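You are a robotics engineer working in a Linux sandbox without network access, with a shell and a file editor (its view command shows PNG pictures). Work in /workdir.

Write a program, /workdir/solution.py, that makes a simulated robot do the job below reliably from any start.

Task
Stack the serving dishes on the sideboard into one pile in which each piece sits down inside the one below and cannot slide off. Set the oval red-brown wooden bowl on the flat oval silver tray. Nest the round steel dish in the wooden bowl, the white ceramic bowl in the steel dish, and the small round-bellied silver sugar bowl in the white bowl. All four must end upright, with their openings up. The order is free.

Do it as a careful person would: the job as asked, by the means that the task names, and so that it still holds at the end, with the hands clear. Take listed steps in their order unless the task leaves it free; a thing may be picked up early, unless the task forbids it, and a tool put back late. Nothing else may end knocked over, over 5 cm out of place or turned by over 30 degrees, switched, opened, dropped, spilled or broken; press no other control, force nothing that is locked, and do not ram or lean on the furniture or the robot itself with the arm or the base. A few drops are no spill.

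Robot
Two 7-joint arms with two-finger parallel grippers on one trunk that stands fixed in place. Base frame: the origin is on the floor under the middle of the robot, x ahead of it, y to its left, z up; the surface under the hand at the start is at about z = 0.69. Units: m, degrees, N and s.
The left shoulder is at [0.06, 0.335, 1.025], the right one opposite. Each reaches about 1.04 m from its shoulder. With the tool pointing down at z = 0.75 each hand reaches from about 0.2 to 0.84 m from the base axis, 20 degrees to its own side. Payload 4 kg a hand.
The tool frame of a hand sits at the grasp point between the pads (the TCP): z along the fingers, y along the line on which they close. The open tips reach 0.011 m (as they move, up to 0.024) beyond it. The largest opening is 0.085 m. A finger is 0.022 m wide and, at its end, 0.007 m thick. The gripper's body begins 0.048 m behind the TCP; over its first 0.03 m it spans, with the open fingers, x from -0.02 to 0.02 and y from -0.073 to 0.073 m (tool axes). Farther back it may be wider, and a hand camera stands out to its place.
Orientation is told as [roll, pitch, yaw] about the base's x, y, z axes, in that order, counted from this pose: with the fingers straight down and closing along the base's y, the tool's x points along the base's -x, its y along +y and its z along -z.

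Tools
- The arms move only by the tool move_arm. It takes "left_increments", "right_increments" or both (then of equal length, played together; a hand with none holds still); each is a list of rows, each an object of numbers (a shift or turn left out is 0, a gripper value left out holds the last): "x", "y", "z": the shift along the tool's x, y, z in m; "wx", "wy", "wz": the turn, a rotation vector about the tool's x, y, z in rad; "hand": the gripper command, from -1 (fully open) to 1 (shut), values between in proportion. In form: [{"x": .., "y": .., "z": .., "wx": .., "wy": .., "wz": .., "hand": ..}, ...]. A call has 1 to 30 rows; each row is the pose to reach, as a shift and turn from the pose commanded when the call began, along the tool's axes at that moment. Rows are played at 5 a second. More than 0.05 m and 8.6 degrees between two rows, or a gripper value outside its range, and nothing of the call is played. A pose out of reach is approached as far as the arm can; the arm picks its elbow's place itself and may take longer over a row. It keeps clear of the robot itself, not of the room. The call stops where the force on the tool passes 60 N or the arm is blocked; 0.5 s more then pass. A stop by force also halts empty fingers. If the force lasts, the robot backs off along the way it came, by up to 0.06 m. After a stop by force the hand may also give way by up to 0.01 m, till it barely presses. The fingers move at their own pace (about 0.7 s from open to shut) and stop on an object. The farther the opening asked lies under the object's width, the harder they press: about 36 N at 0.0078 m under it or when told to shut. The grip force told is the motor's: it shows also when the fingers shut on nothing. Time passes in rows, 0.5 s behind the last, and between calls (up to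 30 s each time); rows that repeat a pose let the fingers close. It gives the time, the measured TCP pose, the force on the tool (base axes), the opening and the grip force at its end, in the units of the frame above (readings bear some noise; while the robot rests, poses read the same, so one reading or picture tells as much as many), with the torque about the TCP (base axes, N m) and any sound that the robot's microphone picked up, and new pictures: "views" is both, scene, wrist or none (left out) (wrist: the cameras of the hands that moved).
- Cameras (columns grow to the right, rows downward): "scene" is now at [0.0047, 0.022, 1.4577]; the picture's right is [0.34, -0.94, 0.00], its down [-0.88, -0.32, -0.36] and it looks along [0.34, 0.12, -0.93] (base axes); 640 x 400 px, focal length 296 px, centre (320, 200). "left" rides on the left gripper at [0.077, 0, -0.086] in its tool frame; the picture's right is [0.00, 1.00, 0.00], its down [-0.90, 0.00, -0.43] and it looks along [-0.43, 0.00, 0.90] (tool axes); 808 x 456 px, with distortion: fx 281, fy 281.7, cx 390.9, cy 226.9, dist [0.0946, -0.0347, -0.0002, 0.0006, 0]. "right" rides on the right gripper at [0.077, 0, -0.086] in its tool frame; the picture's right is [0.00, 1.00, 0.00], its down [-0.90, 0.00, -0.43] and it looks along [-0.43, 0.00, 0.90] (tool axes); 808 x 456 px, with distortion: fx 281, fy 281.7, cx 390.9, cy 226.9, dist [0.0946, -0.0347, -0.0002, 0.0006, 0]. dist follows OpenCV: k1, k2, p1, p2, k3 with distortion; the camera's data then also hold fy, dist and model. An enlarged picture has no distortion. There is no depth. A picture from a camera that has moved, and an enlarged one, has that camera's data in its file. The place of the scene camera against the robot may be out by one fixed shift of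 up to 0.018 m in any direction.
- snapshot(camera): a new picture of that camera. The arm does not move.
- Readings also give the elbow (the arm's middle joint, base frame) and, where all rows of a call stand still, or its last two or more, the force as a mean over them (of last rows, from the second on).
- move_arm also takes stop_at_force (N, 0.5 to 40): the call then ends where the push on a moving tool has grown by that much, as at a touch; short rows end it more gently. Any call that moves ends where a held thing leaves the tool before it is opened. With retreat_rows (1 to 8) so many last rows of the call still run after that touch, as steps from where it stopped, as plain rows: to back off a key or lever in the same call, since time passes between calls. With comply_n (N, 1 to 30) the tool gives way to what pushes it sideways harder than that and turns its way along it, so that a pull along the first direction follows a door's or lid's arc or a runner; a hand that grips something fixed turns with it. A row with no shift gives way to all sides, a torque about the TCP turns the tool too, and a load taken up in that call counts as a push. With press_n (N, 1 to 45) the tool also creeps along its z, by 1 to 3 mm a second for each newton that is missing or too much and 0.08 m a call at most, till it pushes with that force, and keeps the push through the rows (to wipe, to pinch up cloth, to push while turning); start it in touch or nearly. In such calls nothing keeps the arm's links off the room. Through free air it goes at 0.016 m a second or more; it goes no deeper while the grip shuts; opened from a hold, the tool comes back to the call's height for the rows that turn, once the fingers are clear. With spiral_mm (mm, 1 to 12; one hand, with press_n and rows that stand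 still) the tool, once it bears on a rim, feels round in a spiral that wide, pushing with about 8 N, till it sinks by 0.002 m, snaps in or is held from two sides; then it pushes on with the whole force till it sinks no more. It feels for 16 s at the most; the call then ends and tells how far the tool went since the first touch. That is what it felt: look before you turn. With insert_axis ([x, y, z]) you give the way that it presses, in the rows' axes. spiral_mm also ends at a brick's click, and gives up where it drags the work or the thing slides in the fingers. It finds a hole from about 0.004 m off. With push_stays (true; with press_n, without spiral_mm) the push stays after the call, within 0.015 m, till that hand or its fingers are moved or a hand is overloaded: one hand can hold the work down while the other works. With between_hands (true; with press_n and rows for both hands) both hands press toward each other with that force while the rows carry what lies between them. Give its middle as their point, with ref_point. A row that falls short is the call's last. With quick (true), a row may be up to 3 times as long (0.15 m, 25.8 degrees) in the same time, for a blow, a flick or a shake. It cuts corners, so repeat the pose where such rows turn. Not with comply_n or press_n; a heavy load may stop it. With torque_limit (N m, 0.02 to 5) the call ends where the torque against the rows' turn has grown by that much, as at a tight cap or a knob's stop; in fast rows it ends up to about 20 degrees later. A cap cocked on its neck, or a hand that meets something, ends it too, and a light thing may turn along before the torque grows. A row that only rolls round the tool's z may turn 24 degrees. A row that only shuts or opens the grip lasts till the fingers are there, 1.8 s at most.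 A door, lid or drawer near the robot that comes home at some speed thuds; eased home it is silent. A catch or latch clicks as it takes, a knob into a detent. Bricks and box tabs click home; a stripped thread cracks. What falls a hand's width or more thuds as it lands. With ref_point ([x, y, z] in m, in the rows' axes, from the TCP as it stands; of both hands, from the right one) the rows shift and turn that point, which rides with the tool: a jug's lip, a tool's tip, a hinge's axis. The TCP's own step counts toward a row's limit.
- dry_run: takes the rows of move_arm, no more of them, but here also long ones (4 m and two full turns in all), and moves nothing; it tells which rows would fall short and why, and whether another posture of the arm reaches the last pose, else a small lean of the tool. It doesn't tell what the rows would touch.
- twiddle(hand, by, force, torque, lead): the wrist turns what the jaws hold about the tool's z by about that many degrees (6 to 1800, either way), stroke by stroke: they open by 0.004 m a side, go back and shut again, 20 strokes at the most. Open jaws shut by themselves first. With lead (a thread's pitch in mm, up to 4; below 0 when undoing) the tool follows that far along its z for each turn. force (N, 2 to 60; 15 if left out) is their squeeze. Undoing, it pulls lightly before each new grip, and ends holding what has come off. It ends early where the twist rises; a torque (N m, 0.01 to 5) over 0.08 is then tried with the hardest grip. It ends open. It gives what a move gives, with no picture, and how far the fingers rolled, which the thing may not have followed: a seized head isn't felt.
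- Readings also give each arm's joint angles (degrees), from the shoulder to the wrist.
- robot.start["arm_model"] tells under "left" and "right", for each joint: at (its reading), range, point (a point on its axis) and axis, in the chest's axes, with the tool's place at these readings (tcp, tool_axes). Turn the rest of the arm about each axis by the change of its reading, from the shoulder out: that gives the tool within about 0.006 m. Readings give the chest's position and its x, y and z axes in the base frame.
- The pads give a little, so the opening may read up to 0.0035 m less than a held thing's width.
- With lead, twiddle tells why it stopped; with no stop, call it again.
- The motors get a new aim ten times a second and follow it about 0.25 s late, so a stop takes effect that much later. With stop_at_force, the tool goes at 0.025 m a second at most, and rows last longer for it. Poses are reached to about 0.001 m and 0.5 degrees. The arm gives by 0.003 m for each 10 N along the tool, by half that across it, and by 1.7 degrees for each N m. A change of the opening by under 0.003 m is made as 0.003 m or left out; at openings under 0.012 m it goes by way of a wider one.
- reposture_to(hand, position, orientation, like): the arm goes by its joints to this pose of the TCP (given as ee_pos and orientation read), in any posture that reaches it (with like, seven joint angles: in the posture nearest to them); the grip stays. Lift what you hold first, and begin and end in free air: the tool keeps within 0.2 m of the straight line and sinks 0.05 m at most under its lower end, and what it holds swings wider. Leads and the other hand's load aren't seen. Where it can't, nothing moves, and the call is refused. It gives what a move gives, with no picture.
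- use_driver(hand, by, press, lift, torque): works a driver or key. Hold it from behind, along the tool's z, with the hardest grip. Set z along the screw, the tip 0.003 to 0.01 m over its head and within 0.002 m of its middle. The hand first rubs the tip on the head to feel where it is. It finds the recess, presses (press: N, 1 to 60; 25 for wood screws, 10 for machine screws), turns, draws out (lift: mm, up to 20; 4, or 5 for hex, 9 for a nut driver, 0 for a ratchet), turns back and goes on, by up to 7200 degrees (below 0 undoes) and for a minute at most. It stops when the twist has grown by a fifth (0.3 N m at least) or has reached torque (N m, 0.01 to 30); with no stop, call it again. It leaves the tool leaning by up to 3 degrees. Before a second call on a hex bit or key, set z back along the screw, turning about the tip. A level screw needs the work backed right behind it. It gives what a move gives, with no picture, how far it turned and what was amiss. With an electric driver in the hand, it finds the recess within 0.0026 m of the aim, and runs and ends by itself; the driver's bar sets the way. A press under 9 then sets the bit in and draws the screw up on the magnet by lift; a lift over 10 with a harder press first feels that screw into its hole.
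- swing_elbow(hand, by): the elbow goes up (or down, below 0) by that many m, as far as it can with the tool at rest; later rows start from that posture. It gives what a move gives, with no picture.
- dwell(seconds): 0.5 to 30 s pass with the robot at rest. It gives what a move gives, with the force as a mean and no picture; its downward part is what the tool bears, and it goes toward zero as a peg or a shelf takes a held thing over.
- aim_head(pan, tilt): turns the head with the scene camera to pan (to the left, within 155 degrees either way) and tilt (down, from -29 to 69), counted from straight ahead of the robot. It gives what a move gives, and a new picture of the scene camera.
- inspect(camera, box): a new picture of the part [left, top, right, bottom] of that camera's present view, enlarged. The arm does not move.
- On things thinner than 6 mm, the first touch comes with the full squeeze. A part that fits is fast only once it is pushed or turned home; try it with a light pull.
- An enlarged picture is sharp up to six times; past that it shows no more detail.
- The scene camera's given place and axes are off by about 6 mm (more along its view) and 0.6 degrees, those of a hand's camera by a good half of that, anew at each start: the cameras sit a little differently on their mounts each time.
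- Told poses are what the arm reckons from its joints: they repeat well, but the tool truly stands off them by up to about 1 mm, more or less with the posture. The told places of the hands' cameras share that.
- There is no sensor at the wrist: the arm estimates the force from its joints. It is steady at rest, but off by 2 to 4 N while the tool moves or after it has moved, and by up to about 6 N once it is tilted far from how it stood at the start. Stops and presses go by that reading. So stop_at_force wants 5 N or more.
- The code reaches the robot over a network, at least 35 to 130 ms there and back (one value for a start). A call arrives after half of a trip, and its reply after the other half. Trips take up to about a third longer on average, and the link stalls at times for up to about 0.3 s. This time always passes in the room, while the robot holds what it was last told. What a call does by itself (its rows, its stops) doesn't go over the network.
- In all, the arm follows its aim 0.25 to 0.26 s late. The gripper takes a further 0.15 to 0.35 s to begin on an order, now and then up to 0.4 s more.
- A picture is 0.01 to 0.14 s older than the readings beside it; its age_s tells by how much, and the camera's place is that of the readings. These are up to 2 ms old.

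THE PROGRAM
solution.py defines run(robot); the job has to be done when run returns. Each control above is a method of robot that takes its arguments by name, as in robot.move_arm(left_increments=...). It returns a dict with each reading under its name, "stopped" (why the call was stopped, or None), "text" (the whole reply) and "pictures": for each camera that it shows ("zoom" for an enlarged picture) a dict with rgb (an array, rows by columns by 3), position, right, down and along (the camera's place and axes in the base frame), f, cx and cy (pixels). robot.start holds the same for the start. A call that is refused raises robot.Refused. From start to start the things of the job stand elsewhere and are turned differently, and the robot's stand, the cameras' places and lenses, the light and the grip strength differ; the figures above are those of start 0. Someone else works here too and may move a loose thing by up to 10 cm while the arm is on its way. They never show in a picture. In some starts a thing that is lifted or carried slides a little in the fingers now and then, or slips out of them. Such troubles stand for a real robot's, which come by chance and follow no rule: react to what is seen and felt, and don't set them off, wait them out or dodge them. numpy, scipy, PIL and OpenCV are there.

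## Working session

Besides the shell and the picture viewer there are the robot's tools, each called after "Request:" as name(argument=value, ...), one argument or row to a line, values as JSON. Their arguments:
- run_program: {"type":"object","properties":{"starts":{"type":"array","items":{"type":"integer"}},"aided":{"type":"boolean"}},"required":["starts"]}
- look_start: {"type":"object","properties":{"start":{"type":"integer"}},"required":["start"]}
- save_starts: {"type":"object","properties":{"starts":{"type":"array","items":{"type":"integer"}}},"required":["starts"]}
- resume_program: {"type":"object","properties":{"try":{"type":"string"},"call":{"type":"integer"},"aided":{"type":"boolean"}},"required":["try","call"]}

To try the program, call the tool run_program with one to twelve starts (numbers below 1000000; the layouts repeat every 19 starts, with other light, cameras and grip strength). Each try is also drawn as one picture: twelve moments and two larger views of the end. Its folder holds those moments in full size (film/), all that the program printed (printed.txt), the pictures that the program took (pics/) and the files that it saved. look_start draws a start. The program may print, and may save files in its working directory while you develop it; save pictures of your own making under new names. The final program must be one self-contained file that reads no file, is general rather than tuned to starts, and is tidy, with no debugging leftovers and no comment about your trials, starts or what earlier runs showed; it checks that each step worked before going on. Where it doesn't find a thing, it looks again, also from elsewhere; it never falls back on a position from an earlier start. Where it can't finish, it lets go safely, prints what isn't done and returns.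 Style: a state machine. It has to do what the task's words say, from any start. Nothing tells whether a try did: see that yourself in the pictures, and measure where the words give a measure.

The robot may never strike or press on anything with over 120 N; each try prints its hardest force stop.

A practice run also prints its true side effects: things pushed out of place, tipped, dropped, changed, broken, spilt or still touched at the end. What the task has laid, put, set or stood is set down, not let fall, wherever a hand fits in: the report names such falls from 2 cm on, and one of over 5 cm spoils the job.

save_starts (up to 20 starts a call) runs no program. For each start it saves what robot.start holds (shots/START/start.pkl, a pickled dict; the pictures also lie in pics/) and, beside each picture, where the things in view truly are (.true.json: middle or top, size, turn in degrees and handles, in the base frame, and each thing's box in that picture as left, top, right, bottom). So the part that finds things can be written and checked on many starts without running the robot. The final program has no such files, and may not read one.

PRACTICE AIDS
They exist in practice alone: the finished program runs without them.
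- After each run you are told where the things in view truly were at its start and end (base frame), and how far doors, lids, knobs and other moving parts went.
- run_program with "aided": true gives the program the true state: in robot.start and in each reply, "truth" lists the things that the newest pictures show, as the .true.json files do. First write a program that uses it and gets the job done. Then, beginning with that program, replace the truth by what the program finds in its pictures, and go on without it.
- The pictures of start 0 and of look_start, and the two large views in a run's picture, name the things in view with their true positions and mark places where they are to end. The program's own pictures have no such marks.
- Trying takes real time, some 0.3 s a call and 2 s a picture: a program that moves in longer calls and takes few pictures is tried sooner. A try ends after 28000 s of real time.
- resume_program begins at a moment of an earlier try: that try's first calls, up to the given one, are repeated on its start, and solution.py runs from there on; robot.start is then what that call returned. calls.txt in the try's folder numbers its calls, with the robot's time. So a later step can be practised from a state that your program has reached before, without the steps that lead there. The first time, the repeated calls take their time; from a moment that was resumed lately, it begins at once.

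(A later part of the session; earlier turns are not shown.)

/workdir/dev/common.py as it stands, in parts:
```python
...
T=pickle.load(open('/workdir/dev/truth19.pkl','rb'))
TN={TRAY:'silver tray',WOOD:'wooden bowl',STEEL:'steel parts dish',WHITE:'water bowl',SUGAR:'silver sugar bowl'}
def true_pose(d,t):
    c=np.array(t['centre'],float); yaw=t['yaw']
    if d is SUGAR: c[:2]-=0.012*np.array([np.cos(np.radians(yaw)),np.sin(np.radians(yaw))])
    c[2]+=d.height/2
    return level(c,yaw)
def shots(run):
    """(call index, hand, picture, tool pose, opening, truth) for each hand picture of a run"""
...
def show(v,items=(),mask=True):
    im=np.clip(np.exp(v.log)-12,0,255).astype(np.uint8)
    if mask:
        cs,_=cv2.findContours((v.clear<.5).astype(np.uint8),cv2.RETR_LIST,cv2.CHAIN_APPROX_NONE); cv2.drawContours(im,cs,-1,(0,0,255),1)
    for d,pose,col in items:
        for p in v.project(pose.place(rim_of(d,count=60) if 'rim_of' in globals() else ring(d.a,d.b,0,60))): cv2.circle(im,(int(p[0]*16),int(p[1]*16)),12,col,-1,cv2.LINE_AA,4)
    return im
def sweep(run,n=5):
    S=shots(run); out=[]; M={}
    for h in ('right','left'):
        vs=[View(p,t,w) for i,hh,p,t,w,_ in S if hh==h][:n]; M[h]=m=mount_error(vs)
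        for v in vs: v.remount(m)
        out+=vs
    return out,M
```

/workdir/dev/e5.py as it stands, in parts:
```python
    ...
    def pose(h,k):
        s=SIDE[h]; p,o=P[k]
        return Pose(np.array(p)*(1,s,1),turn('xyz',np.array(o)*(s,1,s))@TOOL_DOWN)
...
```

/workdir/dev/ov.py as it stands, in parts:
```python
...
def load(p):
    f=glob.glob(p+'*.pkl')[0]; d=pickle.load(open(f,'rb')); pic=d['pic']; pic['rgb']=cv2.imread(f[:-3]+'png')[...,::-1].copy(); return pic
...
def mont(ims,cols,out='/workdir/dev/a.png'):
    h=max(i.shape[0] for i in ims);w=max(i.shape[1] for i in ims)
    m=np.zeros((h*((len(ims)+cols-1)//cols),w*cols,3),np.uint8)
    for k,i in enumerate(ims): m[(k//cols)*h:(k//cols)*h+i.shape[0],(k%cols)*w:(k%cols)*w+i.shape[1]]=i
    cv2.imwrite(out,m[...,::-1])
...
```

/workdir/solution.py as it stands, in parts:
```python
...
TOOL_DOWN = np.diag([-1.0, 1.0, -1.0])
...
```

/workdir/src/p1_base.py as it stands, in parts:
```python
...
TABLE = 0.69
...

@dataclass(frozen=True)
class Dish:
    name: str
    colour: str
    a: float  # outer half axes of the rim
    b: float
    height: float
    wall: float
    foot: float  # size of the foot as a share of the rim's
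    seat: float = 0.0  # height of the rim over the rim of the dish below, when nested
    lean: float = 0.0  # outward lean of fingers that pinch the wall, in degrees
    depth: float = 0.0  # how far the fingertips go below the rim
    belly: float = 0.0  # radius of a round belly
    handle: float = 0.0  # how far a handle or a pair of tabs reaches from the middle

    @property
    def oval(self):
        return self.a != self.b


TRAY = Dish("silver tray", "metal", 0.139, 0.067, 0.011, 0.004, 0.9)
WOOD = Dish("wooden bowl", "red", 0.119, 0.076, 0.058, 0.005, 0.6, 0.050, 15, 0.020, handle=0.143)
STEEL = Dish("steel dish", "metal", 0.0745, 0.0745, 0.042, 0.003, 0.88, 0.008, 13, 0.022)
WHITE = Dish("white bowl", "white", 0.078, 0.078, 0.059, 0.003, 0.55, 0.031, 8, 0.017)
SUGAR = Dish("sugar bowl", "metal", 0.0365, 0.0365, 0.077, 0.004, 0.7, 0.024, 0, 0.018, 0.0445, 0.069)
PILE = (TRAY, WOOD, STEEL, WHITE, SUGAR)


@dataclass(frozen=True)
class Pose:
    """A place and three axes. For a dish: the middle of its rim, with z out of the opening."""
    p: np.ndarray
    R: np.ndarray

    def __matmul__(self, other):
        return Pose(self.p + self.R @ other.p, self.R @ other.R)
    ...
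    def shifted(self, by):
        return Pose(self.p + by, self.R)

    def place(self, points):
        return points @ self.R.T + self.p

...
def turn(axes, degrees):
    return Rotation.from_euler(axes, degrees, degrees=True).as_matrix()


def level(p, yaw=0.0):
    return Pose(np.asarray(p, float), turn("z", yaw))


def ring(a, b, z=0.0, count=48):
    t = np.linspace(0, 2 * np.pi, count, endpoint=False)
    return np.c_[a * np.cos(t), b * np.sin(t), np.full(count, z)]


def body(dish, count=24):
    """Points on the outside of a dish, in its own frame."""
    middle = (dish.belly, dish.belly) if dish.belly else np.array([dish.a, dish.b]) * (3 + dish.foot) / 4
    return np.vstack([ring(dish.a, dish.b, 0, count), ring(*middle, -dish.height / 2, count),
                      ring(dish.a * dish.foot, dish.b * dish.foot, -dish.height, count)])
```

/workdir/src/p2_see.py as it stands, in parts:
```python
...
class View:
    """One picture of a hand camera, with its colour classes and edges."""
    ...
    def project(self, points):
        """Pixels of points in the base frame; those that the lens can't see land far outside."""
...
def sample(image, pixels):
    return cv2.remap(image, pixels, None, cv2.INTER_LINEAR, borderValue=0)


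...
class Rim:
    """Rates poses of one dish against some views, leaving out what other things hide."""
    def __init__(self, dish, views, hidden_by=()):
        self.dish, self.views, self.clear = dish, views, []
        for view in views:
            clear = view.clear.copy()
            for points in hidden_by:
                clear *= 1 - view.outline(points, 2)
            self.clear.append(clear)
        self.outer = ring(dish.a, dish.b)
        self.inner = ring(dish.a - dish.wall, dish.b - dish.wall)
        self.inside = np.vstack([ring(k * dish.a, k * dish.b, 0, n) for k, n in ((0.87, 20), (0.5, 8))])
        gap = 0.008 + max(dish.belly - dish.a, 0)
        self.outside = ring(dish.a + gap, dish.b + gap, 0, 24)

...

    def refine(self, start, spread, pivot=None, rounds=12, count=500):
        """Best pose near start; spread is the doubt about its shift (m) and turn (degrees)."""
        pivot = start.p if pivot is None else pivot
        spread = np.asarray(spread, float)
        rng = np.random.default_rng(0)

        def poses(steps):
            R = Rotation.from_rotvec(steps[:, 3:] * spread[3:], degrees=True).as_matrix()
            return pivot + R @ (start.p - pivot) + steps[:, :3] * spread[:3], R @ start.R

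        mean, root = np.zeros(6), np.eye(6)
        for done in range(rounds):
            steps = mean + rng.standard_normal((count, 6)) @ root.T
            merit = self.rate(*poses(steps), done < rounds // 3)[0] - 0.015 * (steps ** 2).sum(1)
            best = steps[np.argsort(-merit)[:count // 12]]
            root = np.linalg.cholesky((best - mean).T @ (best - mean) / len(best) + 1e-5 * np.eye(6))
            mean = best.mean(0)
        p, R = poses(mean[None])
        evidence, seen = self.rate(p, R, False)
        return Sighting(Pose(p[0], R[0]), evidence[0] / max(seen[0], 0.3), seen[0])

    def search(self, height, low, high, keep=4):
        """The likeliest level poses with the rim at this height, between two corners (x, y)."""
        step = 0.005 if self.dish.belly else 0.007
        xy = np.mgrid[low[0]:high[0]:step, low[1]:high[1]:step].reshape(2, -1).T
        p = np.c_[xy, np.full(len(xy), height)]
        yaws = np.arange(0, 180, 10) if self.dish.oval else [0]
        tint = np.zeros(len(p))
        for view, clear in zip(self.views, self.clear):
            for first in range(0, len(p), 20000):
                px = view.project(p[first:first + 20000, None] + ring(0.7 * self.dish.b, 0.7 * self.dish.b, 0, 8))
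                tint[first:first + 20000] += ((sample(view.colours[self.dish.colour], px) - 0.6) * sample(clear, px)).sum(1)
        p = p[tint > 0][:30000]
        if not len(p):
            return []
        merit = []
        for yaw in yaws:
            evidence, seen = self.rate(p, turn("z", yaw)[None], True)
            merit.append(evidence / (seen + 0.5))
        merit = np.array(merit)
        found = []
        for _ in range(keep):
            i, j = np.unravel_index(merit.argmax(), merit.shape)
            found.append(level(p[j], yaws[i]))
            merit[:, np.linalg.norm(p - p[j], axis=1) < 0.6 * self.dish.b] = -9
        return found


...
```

View /workdir/dev/a.png

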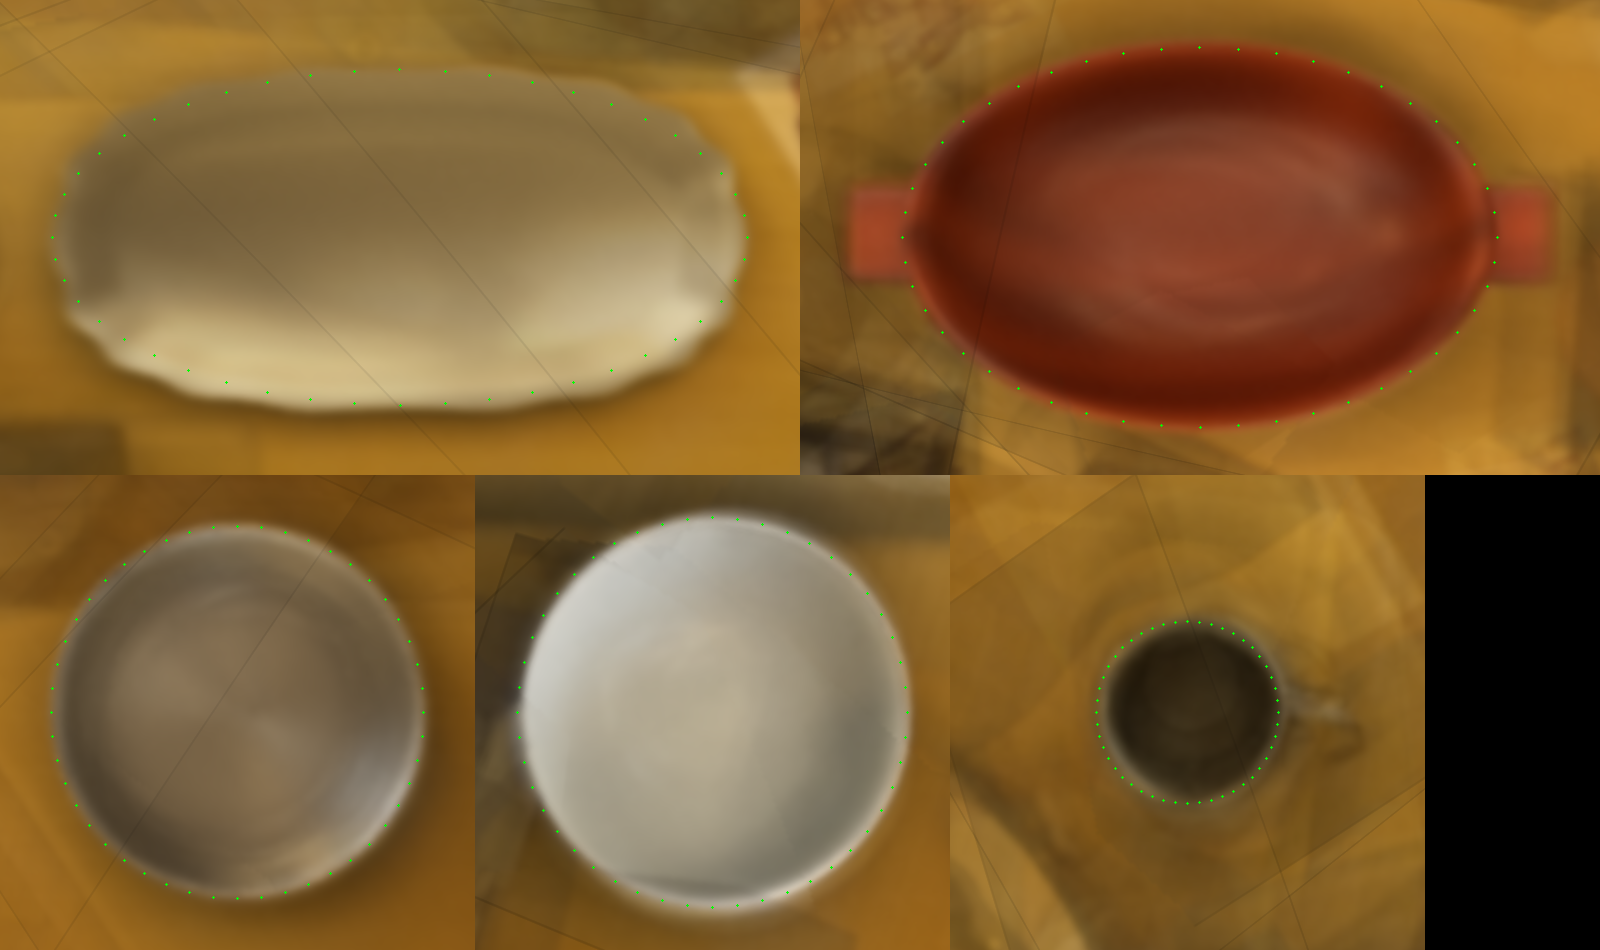

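```bash
cd /workdir; python3 - <<'E'
s=open('/workdir/src/p1_base.py').read()
a=s.index('@dataclass(frozen=True)\nclass Dish'); b=s.index('@dataclass(frozen=True)\nclass Pose')
s=s[:a]+'''@dataclass(frozen=True)
class Dish:
    name: str
    colour: str
    a: float  # outer half axes of the rim
    b: float
    height: float
    wall: float
    foot: float  # size of the foot as a share of the rim's
    seat: float = 0.0  # height of the rim over the rim of the dish below, when nested
    lean: float = 0.0  # outward lean of fingers that pinch the wall, in degrees
    depth: float = 0.0  # how far the fingertips go below the rim
    belly: float = 0.0  # radius of a ball-shaped belly
    handle: float = 0.0  # how far a handle or a pair of tabs reaches from the middle
    squareness: float = 2.0  # exponent of the rim's outline

    @property
    def oval(self):
        return self.a != self.b

    def rim(self, grow=0.0, count=48):
        points = ring(1, 1, 0, count)
        points /= np.linalg.norm(points, self.squareness, axis=1, keepdims=True)
        return points * (self.a + grow, self.b + grow, 0)


TRAY = Dish("silver tray", "metal", 0.138, 0.068, 0.011, 0.005, 0.9, squareness=2.7)
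WOOD = Dish("wooden bowl", "red", 0.118, 0.0775, 0.058, 0.005, 0.6, 0.050, 15, 0.020, handle=0.143)
STEEL = Dish("steel dish", "metal", 0.0755, 0.0755, 0.042, 0.003, 0.88, 0.008, 13, 0.022)
WHITE = Dish("white bowl", "white", 0.0785, 0.0785, 0.059, 0.004, 0.55, 0.031, 8, 0.017)
SUGAR = Dish("sugar bowl", "metal", 0.037, 0.037, 0.077, 0.004, 0.7, 0.024, 0, 0.018, belly=0.0445, handle=0.069)
PILE = (TRAY, WOOD, STEEL, WHITE, SUGAR)


'''+s[b:]
s=s.replace("return np.vstack([ring(dish.a, dish.b, 0, count), ring(*middle","return np.vstack([dish.rim(0, count), ring(*middle")
open('/workdir/src/p1_base.py','w').write(s)
s=open('/workdir/src/p2_see.py').read()
a=s.index('        self.outer = ring('); b=s.index('    def refine(')
s=s[:a]+'''        self.outer, self.inner, self.outside = dish.rim(), dish.rim(-dish.wall), dish.rim(0.008, 24)
        self.inside = np.vstack([0.87 * dish.rim(0, 20), 0.5 * dish.rim(0, 8)])

    def belly_outline(self, view, p, R, grow, count):
        middle = p - R[..., 2] * (self.dish.height / 2 - 0.0015)
        ray = middle - view.origin
        distance = np.linalg.norm(ray, axis=1, keepdims=True)
        across = np.cross(ray, view.axes[0])
        across /= np.linalg.norm(across, axis=1, keepdims=True)
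        radius = self.dish.belly / np.sqrt(np.maximum(1 - (self.dish.belly / distance) ** 2, 0.1)) + grow
        plane = np.stack([across, np.cross(ray / distance, across)], 1) * radius[:, None]
        return view.project(middle[:, None] + ring(1, 1, 0, count)[:, :2] @ plane)

    def rate(self, p, R, coarse):
        """Per pose, the evidence for it and the number of whole rims that the views show."""
        evidence, seen = np.zeros(len(p)), np.zeros(len(p))
        for view, clear in zip(self.views, self.clear):
            def pixels(points):
                return view.project(points @ R.transpose(0, 2, 1) + p[:, None])

            def on_edge(px):
                dx, dy = np.moveaxis(np.roll(px, 1, 1) - np.roll(px, -1, 1), 2, 0)
                field = sample(view.edges[coarse], px)
                along = field[..., 0] * (dy * dy - dx * dx) - field[..., 1] * 2 * dx * dy
                return (along / (dx * dx + dy * dy + 1e-6) * sample(clear, px)).mean(1)

            def coloured(px):
                return ((sample(view.colours[self.dish.colour], px) - 0.5) * sample(clear, px)).mean(1)

            outer = pixels(self.outer)
            seen += sample(clear, outer).mean(1)
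            evidence += coloured(pixels(self.inside))
            if self.dish.belly:
                evidence += 0.5 * (on_edge(outer) + on_edge(self.belly_outline(view, p, R, 0, 48)))
                evidence -= 0.5 * coloured(self.belly_outline(view, p, R, 0.008, 24))
            else:
                evidence += on_edge(outer) - 0.5 * coloured(pixels(self.outside))
            if not coarse:
                evidence += 0.4 * on_edge(pixels(self.inner))
        return evidence, seen

'''+s[b:]
s=s.replace("merit = self.rate(*poses(steps), done < rounds // 3)[0] - 0.015 * (steps ** 2).sum(1)","evidence, seen = self.rate(*poses(steps), done < rounds // 3)\n            merit = evidence / max(np.median(seen), 1) - 0.01 * (steps ** 2).sum(1)")
open('/workdir/src/p2_see.py','w').write(s)
E
sed -i "s/rim_of(d,count=60) if 'rim_of' in globals() else ring(d.a,d.b,0,60)/d.rim(0,60)/" dev/common.py
cat > dev/t5.py <<'E'
exec(open('/workdir/dev/common.py').read())
def err(d,c,tp):
    e=(c.pose.p-tp.p)*1000
    return '%.2f/%.1f '%(c.quality,c.seen)+('[%4.1f %4.1f %4.1f t%.0f%s]'%(*e,c.pose.tilt,' %.1f'%((c.pose.yaw-tp.yaw+90)%180-90) if d.oval else '') if np.linalg.norm(e)<25 else '(%.2f %.2f)'%tuple(c.pose.p[:2]))
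if __name__=='__main__':
  for s in (19,37,30,26):
    vs,M=sweep(f'006_start{s}')
    for d in PILE:
        t0=time.time(); rim=Rim(d,vs); tp=true_pose(d,T[s%19][TN[d]])
        cs=[rim.refine(c,(.006,.006,.004,3,3,6)) for c in rim.search(TABLE+d.height,(.15,-.85),(.75,.8),keep=3)]
        t1=time.time()-t0
        r2=Rim(d,[vs[0],vs[5]]); c2=r2.refine(r2.search(TABLE+d.height,(.15,-.85),(.75,.8),keep=1)[0],(.006,.006,.004,3,3,6))
        print(s,d.name[:6],'%.1fs'%t1,' | '.join(err(d,c,tp) for c in cs),'||',err(d,c2,tp))
E
python3 dev/t5.py
```

```text
19 silver 6.9s 1.52/6.2 [ 0.6  1.3 -1.3 t2 -0.3] | 0.76/3.9 (0.60 -0.60) | 0.73/6.6 (0.62 0.24) || 1.54/1.6 [ 1.3  1.1 -0.8 t2 -0.2]
19 wooden 1.6s 1.45/6.5 [ 2.6 -0.9 -2.7 t1 -0.3] | 0.68/6.3 (0.46 0.04) | 0.71/6.5 (0.45 -0.04) || 1.49/2.0 [ 3.3 -0.8 -3.4 t1 -0.2]
19 steel  1.6s 1.54/5.6 [ 1.6 -1.8 -2.3 t3] | 1.06/6.4 (0.62 -0.30) | 0.75/3.9 (0.59 -0.53) || 1.57/1.6 [ 2.9 -3.1 -7.2 t3]
19 white  1.4s 1.44/6.1 [-0.2 -0.7  1.2 t1] | 0.48/3.9 (0.59 -0.78) | 1.42/6.1 [ 5.8 -2.7 -2.6 t1] || 1.49/1.8 [ 3.5 -0.3 -1.3 t0]
19 sugar  3.6s 1.34/5.0 [-0.9 -0.9 -3.1 t4] | 1.06/1.6 (0.40 -0.84) | 1.34/5.0 [-1.8 -2.3 -1.5 t4] || 1.41/1.0 [ 0.3  1.9 -5.6 t1]
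37 silver 8.6s 1.39/6.2 [ 2.1 -1.6 -3.1 t2 0.6] | 0.84/4.1 (0.39 -0.62) | 0.65/6.9 (0.57 0.12) || 1.42/1.7 [ 2.3 -2.3 -1.5 t3 0.4]
37 wooden 1.8s 1.48/6.6 [ 0.4  2.4 -3.5 t0 0.2] | 0.74/6.4 (0.38 -0.14) | 0.64/6.8 (0.39 -0.06) || 1.44/2.0 [-0.3 -0.1 -2.4 t2 0.4]
37 steel  2.0s 1.63/4.9 [-1.3  0.9  0.1 t1] | 1.17/4.7 (0.41 -0.55) | 0.69/5.6 (0.35 0.33) || 1.69/1.0 [-1.4  1.3 -1.4 t3]
37 white  1.6s 1.48/4.7 [-1.7  2.3 -2.2 t3] | 1.42/4.7 [-0.9 -0.5  1.1 t2] | 0.29/2.8 (0.75 0.79) || 1.61/1.0 [-2.1  3.9 -0.2 t3]
37 sugar  4.0s 1.38/4.0 [ 3.2 -2.3 -1.9 t4] | 0.64/5.0 (0.37 -0.34) | 1.37/4.0 [ 3.5 -2.8 -1.5 t4] || 1.43/1.0 [ 1.3 -0.2 -5.8 t5]
30 silver 8.5s 1.46/6.2 [ 0.1  0.1 -1.6 t2 -0.7] | 0.82/3.5 (0.27 -0.46) | 0.78/3.5 (0.64 -0.59) || 1.51/1.8 [-0.1  0.0 -3.6 t2 -0.7]
30 wooden 1.8s 1.55/5.9 [-0.2 -1.5 -5.8 t0 1.2] | 0.73/5.6 (0.34 -0.21) | 0.88/6.1 (0.40 -0.20) || 1.56/1.8 [-0.1 -1.4 -5.8 t1 1.7]
30 steel  1.9s 1.68/4.3 [ 1.0 -0.1 -2.2 t1] | 1.11/3.9 (0.59 -0.54) | 0.61/6.5 (0.55 0.11) || 1.71/1.0 [ 0.4  0.8 -0.2 t1]
30 white  1.5s 1.45/3.8 [-3.4  2.9 -4.4 t6] | 0.35/3.9 (0.57 0.65) | 0.61/3.9 (0.59 -0.51) || 1.57/0.7 [-6.7  7.5  0.7 t6]
30 sugar  3.6s 1.43/4.5 [-1.5  0.2 -0.9 t3] | 0.76/3.9 (0.56 -0.50) | 0.69/4.7 (0.33 -0.44) || 1.47/1.0 [-1.4  1.2 -3.6 t1]
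26 silver 10.2s 1.46/6.5 [-0.2  0.6 -0.2 t1 -0.1] | 0.80/4.0 (0.59 -0.61) | 0.77/3.4 (0.28 -0.54) || 1.49/2.0 [-0.5  1.2 -0.6 t2 -0.7]
26 wooden 1.9s 1.47/5.5 [ 0.3 -0.3 -2.3 t1 -0.4] | 0.76/4.4 (0.29 -0.23) | 0.61/5.8 (0.32 -0.16) || 1.53/1.6 [ 1.1  0.3 -2.3 t1 0.5]
26 steel  1.8s 1.69/4.2 [ 1.2 -0.1  0.8 t1] | 1.02/4.2 (0.56 -0.54) | 0.64/6.6 (0.33 0.13) || 1.72/1.0 [ 1.2  0.6  2.8 t1]
26 white  1.5s 1.54/4.1 [-1.8  2.9 -2.0 t6] | 0.46/2.4 (0.73 -0.60) | 1.51/4.1 [-3.7  3.9 -0.1 t5] || 1.69/0.8 [-2.6  3.9 -1.2 t6]
26 sugar  3.7s 1.27/4.4 [ 3.6  2.1 -1.4 t2] | 1.27/4.4 [ 3.6  1.4 -0.4 t2] | 0.71/4.3 (0.54 -0.50) || 1.38/1.0 [ 0.9  0.8  0.4 t3]
```

```bash
cd /workdir; python3 - <<'E'
s=open('/workdir/src/p2_see.py').read()
a=s.index('    def search('); b=s.index('@dataclass(frozen=True)\nclass Sighting')
s=s[:a]+'''    def search(self, height, low, high, keep=3):
        """The likeliest level poses with the rim at this height, between two corners (x, y)."""
        dish = self.dish
        step = dish.b / 8
        xy = np.mgrid[low[0]:high[0]:step, low[1]:high[1]:step].reshape(2, -1).T
        p = np.c_[xy, np.full(len(xy), height)]
        within, around = ring(0.8 * dish.b, 0.8 * dish.b, 0, 8), ring(dish.a + 0.02, dish.a + 0.02, 0, 8)
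        tint = np.zeros(len(p))
        for view, clear in zip(self.views, self.clear):
            colour = (view.colours[dish.colour] - 0.5) * clear
            for part in np.array_split(np.arange(len(p)), 1 + len(p) // 20000):
                tint[part] += sample(colour, view.project(p[part, None] + within)).sum(1)
                tint[part] -= 0.5 * sample(colour, view.project(p[part, None] + around)).sum(1)
        p = p[np.argsort(-tint)[:1500]]
        yaws = np.arange(0, 180, 10) if dish.oval else [0]
        ratings = [self.rate(p, turn("z", yaw)[None], True) for yaw in yaws]
        merit = np.array([evidence / (seen + 0.5) for evidence, seen in ratings])
        found = []
        for _ in range(keep):
            i, j = np.unravel_index(merit.argmax(), merit.shape)
            found.append(level(p[j], yaws[i]))
            merit[:, np.linalg.norm(p - p[j], axis=1) < 0.6 * dish.b] = -9
        return found


'''+s[b:]
open('/workdir/src/p2_see.py','w').write(s)
E
cat > dev/t6.py <<'E'
exec(open('/workdir/dev/t5.py').read().split("if __name__")[0])
def oldview(prefix,h):
    f=glob.glob(prefix+'*.pkl')[0]; d=pickle.load(open(f,'rb')); pic=ov.load(prefix); r=d['read']
    tool=Pose(np.array(r[h+'_ee_pos']),turn('xyz',r[h+'_orientation'])@TOOL_DOWN)
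    v=View(pic,tool,r[h+'_grip_width']); v.truth={t['name']:t for t in d['truth'] or [] if 'centre' in t}; v.tool=tool; return v
ims=[]; rng=np.random.default_rng(1)
for k in range(16):
    i=k//4+1; d=PILE[i]; v=oldview('/workdir/runs/004_start0/v%02d'%(k+1),'left' if d is SUGAR else 'right')
    tp=true_pose(d,v.truth[TN[d]]); rim=Rim(d,[v]); txt=''
    for n in range(3):
        st=tp.shifted(rng.normal(0,.003,3))
        c=rim.refine(st,(.004,.004,.005,7,7,5),pivot=None if d is SUGAR else v.tool.p,rounds=15,count=800); txt+=' | '+err(d,c,tp)
    items=[(d,c.pose,(0,255,0))]
    if k%4>=2:
        b=PILE[i-1] if d is not WHITE else WOOD
        if TN[b] in v.truth:
            tb=true_pose(b,v.truth[TN[b]]); hid=[c.pose.place(body(d))]
            r2=Rim(b,[v],hid); st=r2.search(tb.p[2],tb.p[:2]-.12,tb.p[:2]+.12,1)[0]
            cb=r2.refine(st,(.006,.006,.002,1,1,6)); txt+=' || base '+err(b,cb,tb); items.append((b,cb.pose,(0,255,255)))
    print(k+1,d.name[:5],'true tilt',v.truth[TN[d]].get('tilt'),txt)
    ims.append(cv2.resize(show(v,items),None,fx=.5,fy=.5,interpolation=cv2.INTER_AREA))
ov.mont(ims,4)
E
python3 dev/t6.py; python3 dev/t5.py | cut -c1-70 | awk '{print}' | head -10
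```

```text
1 woode true tilt 0  | 1.58/0.6 [ 0.4  3.5  1.5 t1 -1.1] | 1.58/0.6 [ 0.4  3.5  1.5 t1 -1.1] | 1.57/0.6 [ 0.4  3.5  1.5 t1 -1.1]
2 woode true tilt 4  | 1.60/0.4 [ 5.0  2.9 -2.6 t0 1.4] | 1.47/0.5 [-1.7 -6.0 -0.7 t2 -2.9] | 1.63/0.4 [ 6.0  2.9 -4.3 t1 0.9]
3 woode true tilt 3  | 1.71/0.4 [-1.6 -1.0 -0.6 t1 2.3] | 1.53/0.4 [-0.4  2.9  0.1 t1 0.0] | 1.62/0.5 [-8.2 -6.4  1.7 t3 -3.6] || base 0.70/0.3 (0.46 0.34)
4 woode true tilt 0  | 1.69/0.9 [ 1.8  2.2  2.7 t1 -1.2] | 1.67/0.9 [ 1.6  1.1  4.3 t1 1.1] | 1.69/0.9 [ 1.9  2.2  2.8 t1 -1.3] || base 0.89/0.3 (0.44 0.38)
5 steel true tilt 0  | 1.63/0.8 [-2.6  1.7  4.5 t0] | 1.62/0.8 [-2.6  1.7  4.5 t0] | 1.63/0.8 [-2.6  1.7  4.5 t0]
6 steel true tilt 8  | 1.57/0.6 [-0.6  4.7 -2.1 t4] | 1.52/0.7 [-0.9  5.3 -2.5 t4] | 1.52/0.7 [-0.9  5.4 -2.5 t4]
7 steel true tilt 6  | 1.50/0.7 [-5.5  2.3  2.1 t4] | 1.49/0.7 [-6.0 -0.2  1.5 t2] | 1.50/0.7 [-6.1  4.5 -0.4 t3] || base 1.13/0.7 [-3.9 -0.9  3.3 t1 1.3]
8 steel true tilt 5  | 1.67/0.9 [-2.5  3.5  3.2 t4] | 1.72/0.9 [-2.6  3.5  3.2 t4] | 1.73/0.9 [-2.6  3.4  3.5 t5] || base 1.17/0.8 [-2.9 -1.0  3.6 t0 -1.7]
9 white true tilt 0  | 1.59/0.8 [ 0.6  3.5  4.8 t1] | 1.42/0.8 [ 4.2  1.7  2.1 t1] | 1.55/0.8 [ 0.5  3.4  4.7 t0]
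10 white true tilt 6  | 1.38/0.7 [-0.2  2.4 -0.7 t1] | 1.40/0.7 [ 0.2  2.1 -1.8 t0] | 1.39/0.7 [-1.5  2.6  1.5 t2]
11 white true tilt 3  | 1.55/0.7 [-2.5  2.0  1.0 t2] | 1.55/0.7 [-2.2  3.1 -1.2 t3] | 1.55/0.7 [-1.7 -0.2  0.6 t2] || base 0.91/0.5 [-8.3  7.5  3.0 t1 4.7]
12 white true tilt 3  | 1.68/0.9 [-2.9  2.3  3.4 t2] | 1.72/0.9 [-2.9  2.3  3.9 t2] | 1.68/0.9 [-2.8  2.2  3.0 t1] || base 1.08/0.5 [-4.1 -5.3 -1.2 t0 10.6]
13 sugar true tilt 0  | 1.34/0.9 [-0.6 -0.7 -0.1 t2] | 1.37/0.9 [ 0.3 -0.0  0.1 t1] | 1.39/0.9 [-2.3 -1.0 -0.3 t4]
14 sugar true tilt 0  | 1.20/0.7 [-2.5 -1.4  0.4 t4] | 1.13/0.7 [ 0.5 -0.4 -2.6 t5] | 1.14/0.7 [ 1.0 -0.6 -2.4 t5]
15 sugar true tilt 4  | 1.03/0.7 [-0.7  2.0 -3.2 t7] | 0.97/0.7 [-0.3  2.7 -1.2 t6] | 0.97/0.7 [-0.3  2.7 -1.2 t6] || base 1.24/0.8 [ 2.8  1.1 -0.4 t1]
16 sugar true tilt 3  | 1.12/1.0 [ 0.8  1.6 -1.3 t1] | 1.13/1.0 [ 0.9  1.6 -1.4 t1] | 1.12/1.0 [ 0.8  1.6 -1.3 t1] || base 1.55/1.0 [ 1.5  1.4 -0.2 t2]
19 silver 3.1s 1.52/6.2 [ 0.6  1.5 -1.5 t2 -0.2] | 0.76/3.9 (0.60 -0.6
19 wooden 3.2s 1.45/6.5 [ 2.7 -0.8 -2.7 t1 -0.4] | 0.73/6.4 (0.45 -0.0
19 steel  1.5s 1.54/5.6 [ 1.7 -1.8 -2.3 t3] | 1.06/6.4 (0.62 -0.30) | 
19 white  1.5s 1.44/6.1 [ 0.0 -0.8  1.1 t1] | 0.43/3.9 (0.57 -0.76) | 
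19 sugar  2.6s 1.34/5.0 [-0.9 -0.9 -2.9 t4] | 1.34/5.0 [-1.8 -2.2 -1.6
37 silver 2.9s 1.39/6.2 [ 2.2 -1.8 -2.9 t2 0.5] | 0.74/4.2 (0.40 -0.63
37 wooden 3.4s 1.47/6.6 [ 0.4  2.4 -3.5 t0 0.2] | 0.87/6.4 (0.40 -0.07
37 steel  1.5s 1.63/4.9 [-1.3  0.9  0.1 t1] | 1.17/4.7 (0.41 -0.55) | 
37 white  1.5s 1.48/4.7 [-1.7  2.0 -2.1 t3] | 0.74/4.8 (0.37 -0.37) | 
37 sugar  2.5s 1.37/4.0 [ 3.8 -2.6 -1.6 t4] | 0.66/4.8 (0.37 -0.33) | 
```

View /workdir/dev/a.png

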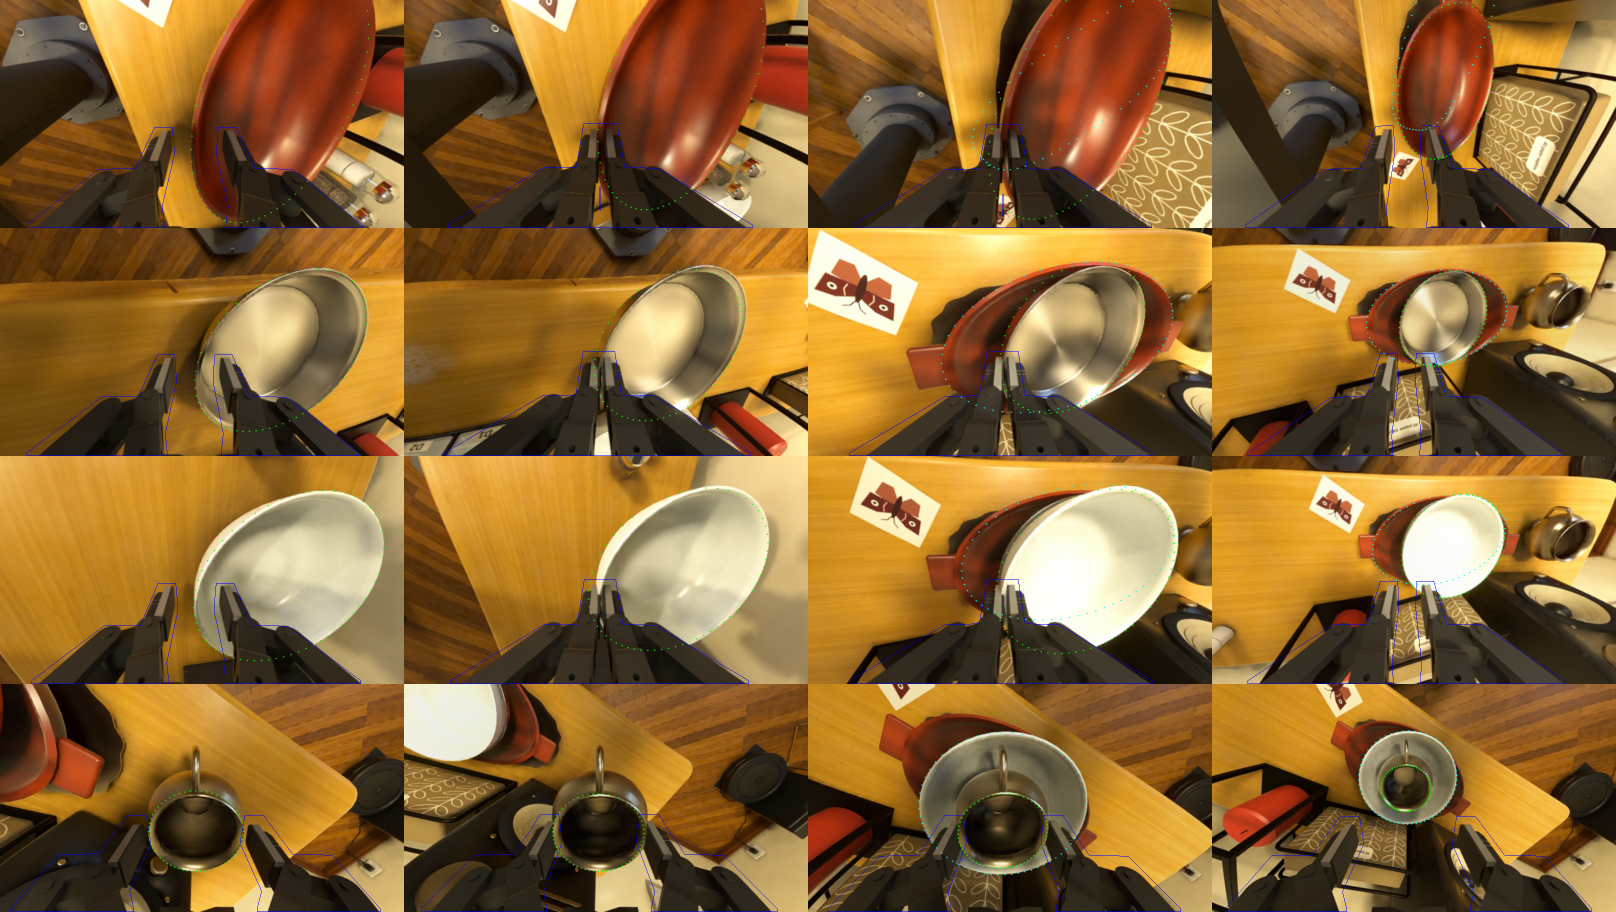

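```bash
cd /workdir; cat > src/p3_map.py <<'E'


# ---------------------------------------------------------------- what is in the way

CELL = 0.005
CORNER = np.array([0.0, -1.0])
GRID = np.mgrid[0:0.9:CELL, -1.0:1.0:CELL].transpose(1, 2, 0)
LEVELS = np.arange(0, 0.33, 0.01)


def cells(points):
    index = np.rint((points[..., :2] - CORNER) / CELL).astype(int)
    return np.clip(index[..., 0], 0, GRID.shape[0] - 1), np.clip(index[..., 1], 0, GRID.shape[1] - 1)


def distance_to(mask):
    return cv2.distanceTransform((~mask).astype(np.uint8), cv2.DIST_L2, 5).clip(0, 1000) * CELL


def footprint(dish, pose):
    mask = np.zeros(GRID.shape[:2], np.uint8)
    cv2.fillConvexPoly(mask, cv2.convexHull(np.stack(cells(pose.place(body(dish)))[::-1], 1).astype(np.int32)), 1)
    for point in np.transpose(cells(pose.place(handles(dish)))):
        cv2.circle(mask, (int(point[1]), int(point[0])), 1, 1, -1)
    return mask > 0


def top_of(dish, pose):
    return pose.place(dish.rim())[:, 2].max() - TABLE


def clutter_heights(views, poses):
    """Height over the top of all that is no dish. Where a camera sees bare wood, the air before it is free."""
    heights = np.full(GRID.shape[:2], LEVELS[-1], np.float32)
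    for view in views:
        bare = cv2.erode(((view.colours["table"] > 0.5) * view.clear).astype(np.float32), np.ones((5, 5), np.uint8))
        for height in LEVELS:
            free = sample(bare, view.project(np.dstack([GRID, np.full(heights.shape, TABLE + height)]))) > 0.5
            heights[free] = np.minimum(heights[free], height)
    for dish, pose in poses.items():
        distance = distance_to(footprint(dish, pose))
        heights[(distance == 0) | (distance < 0.03) & (heights < top_of(dish, pose) + 0.025)] = 0
    heights[(heights < 0.055) | (GRID[..., 0] < min(pose.p[0] for pose in poses.values()))] = 0
    return cv2.morphologyEx(heights, cv2.MORPH_CLOSE, np.ones((27, 27), np.uint8))
E
cat >> src/p1_base.py <<'E'


def handles(dish):
    """Points along a dish's handle, which lies on its x axis, or on its two tabs."""
    if not dish.handle:
        return np.zeros((0, 3))
    reach = np.linspace(max(dish.a, dish.belly) + 0.006, dish.handle, 3)
    if dish.oval:
        return np.array([[s * x, y, -0.004] for s in (1, -1) for x in reach for y in (-0.018, 0, 0.018)])
    return np.array([[x, 0, z] for x in reach for z in (-0.015, -0.035)])
E
cat > dev/t7.py <<'E'
exec(open('/workdir/dev/common.py').read())
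ims=[]
for s in (19,37,30,26):
    vs,M=sweep(f'006_start{s}')
    poses={d:true_pose(d,T[s%19][TN[d]]) for d in PILE}
    t0=time.time(); H=clutter_heights(vs,poses); print(time.time()-t0)
    im=cv2.applyColorMap((H/0.32*255).astype(np.uint8),cv2.COLORMAP_JET)[...,::-1].copy(); im[H==0]=40
    for d in PILE: im[footprint(d,poses[d])]=200
    im=cv2.resize(im,None,fx=2,fy=2,interpolation=cv2.INTER_NEAREST)
    for i,h,p,t,w,tr in shots(f'006_start{s}'):
        for n,t in tr.items():
            if t.get('size') and n not in TN.values() and 'yaw' in t:
                P=level(t['centre'],t['yaw']).place(np.array([[1,1,0],[1,-1,0],[-1,-1,0],[-1,1,0]])*np.array(t['size'])/2)
                cv2.polylines(im,[((P[:,:2]-CORNER)/CELL*2)[:,::-1].round().astype(np.int32)],True,(255,255,255),1)
    ims.append(im[::-1,::-1])
ov.mont(ims,2)
E
python3 dev/t7.py
```

```text
0.7971212863922119
0.5990939140319824
0.7186722755432129
0.7103188037872314
```

View /workdir/dev/a.png

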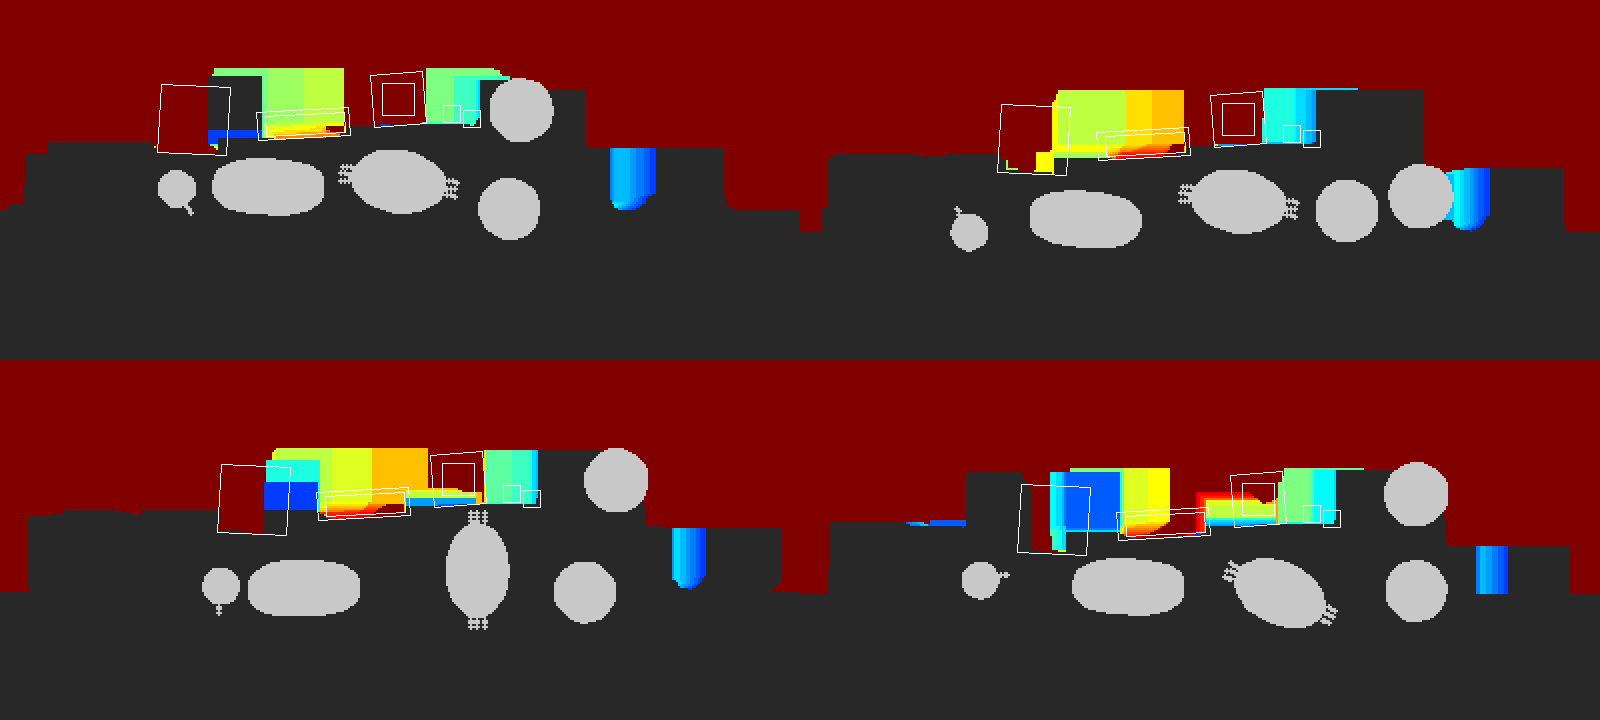

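```bash
cd /workdir; cat > dev/t8.py <<'E'
exec(open('/workdir/dev/common.py').read())
ims=[]
for s,ks in ((19,(5,7,9)),(26,(5,9,0)),(37,(9,1,4))):
    vs,M=sweep(f'006_start{s}')
    for k in ks:
        v=vs[k]; im=show(v); m=v.colours['table']>0.5; g=v.log[...,1]
        im[m&(g<4.2)]=(0,0,255); im[m&(g>=4.2)&(g<4.45)]=(0,255,255); im[m&(g>=4.45)]=(0,160,0)
        ims.append(cv2.resize(im,None,fx=.66,fy=.66,interpolation=cv2.INTER_AREA))
ov.mont(ims,3)
E
python3 dev/t8.py
```

```text
(no output)
```

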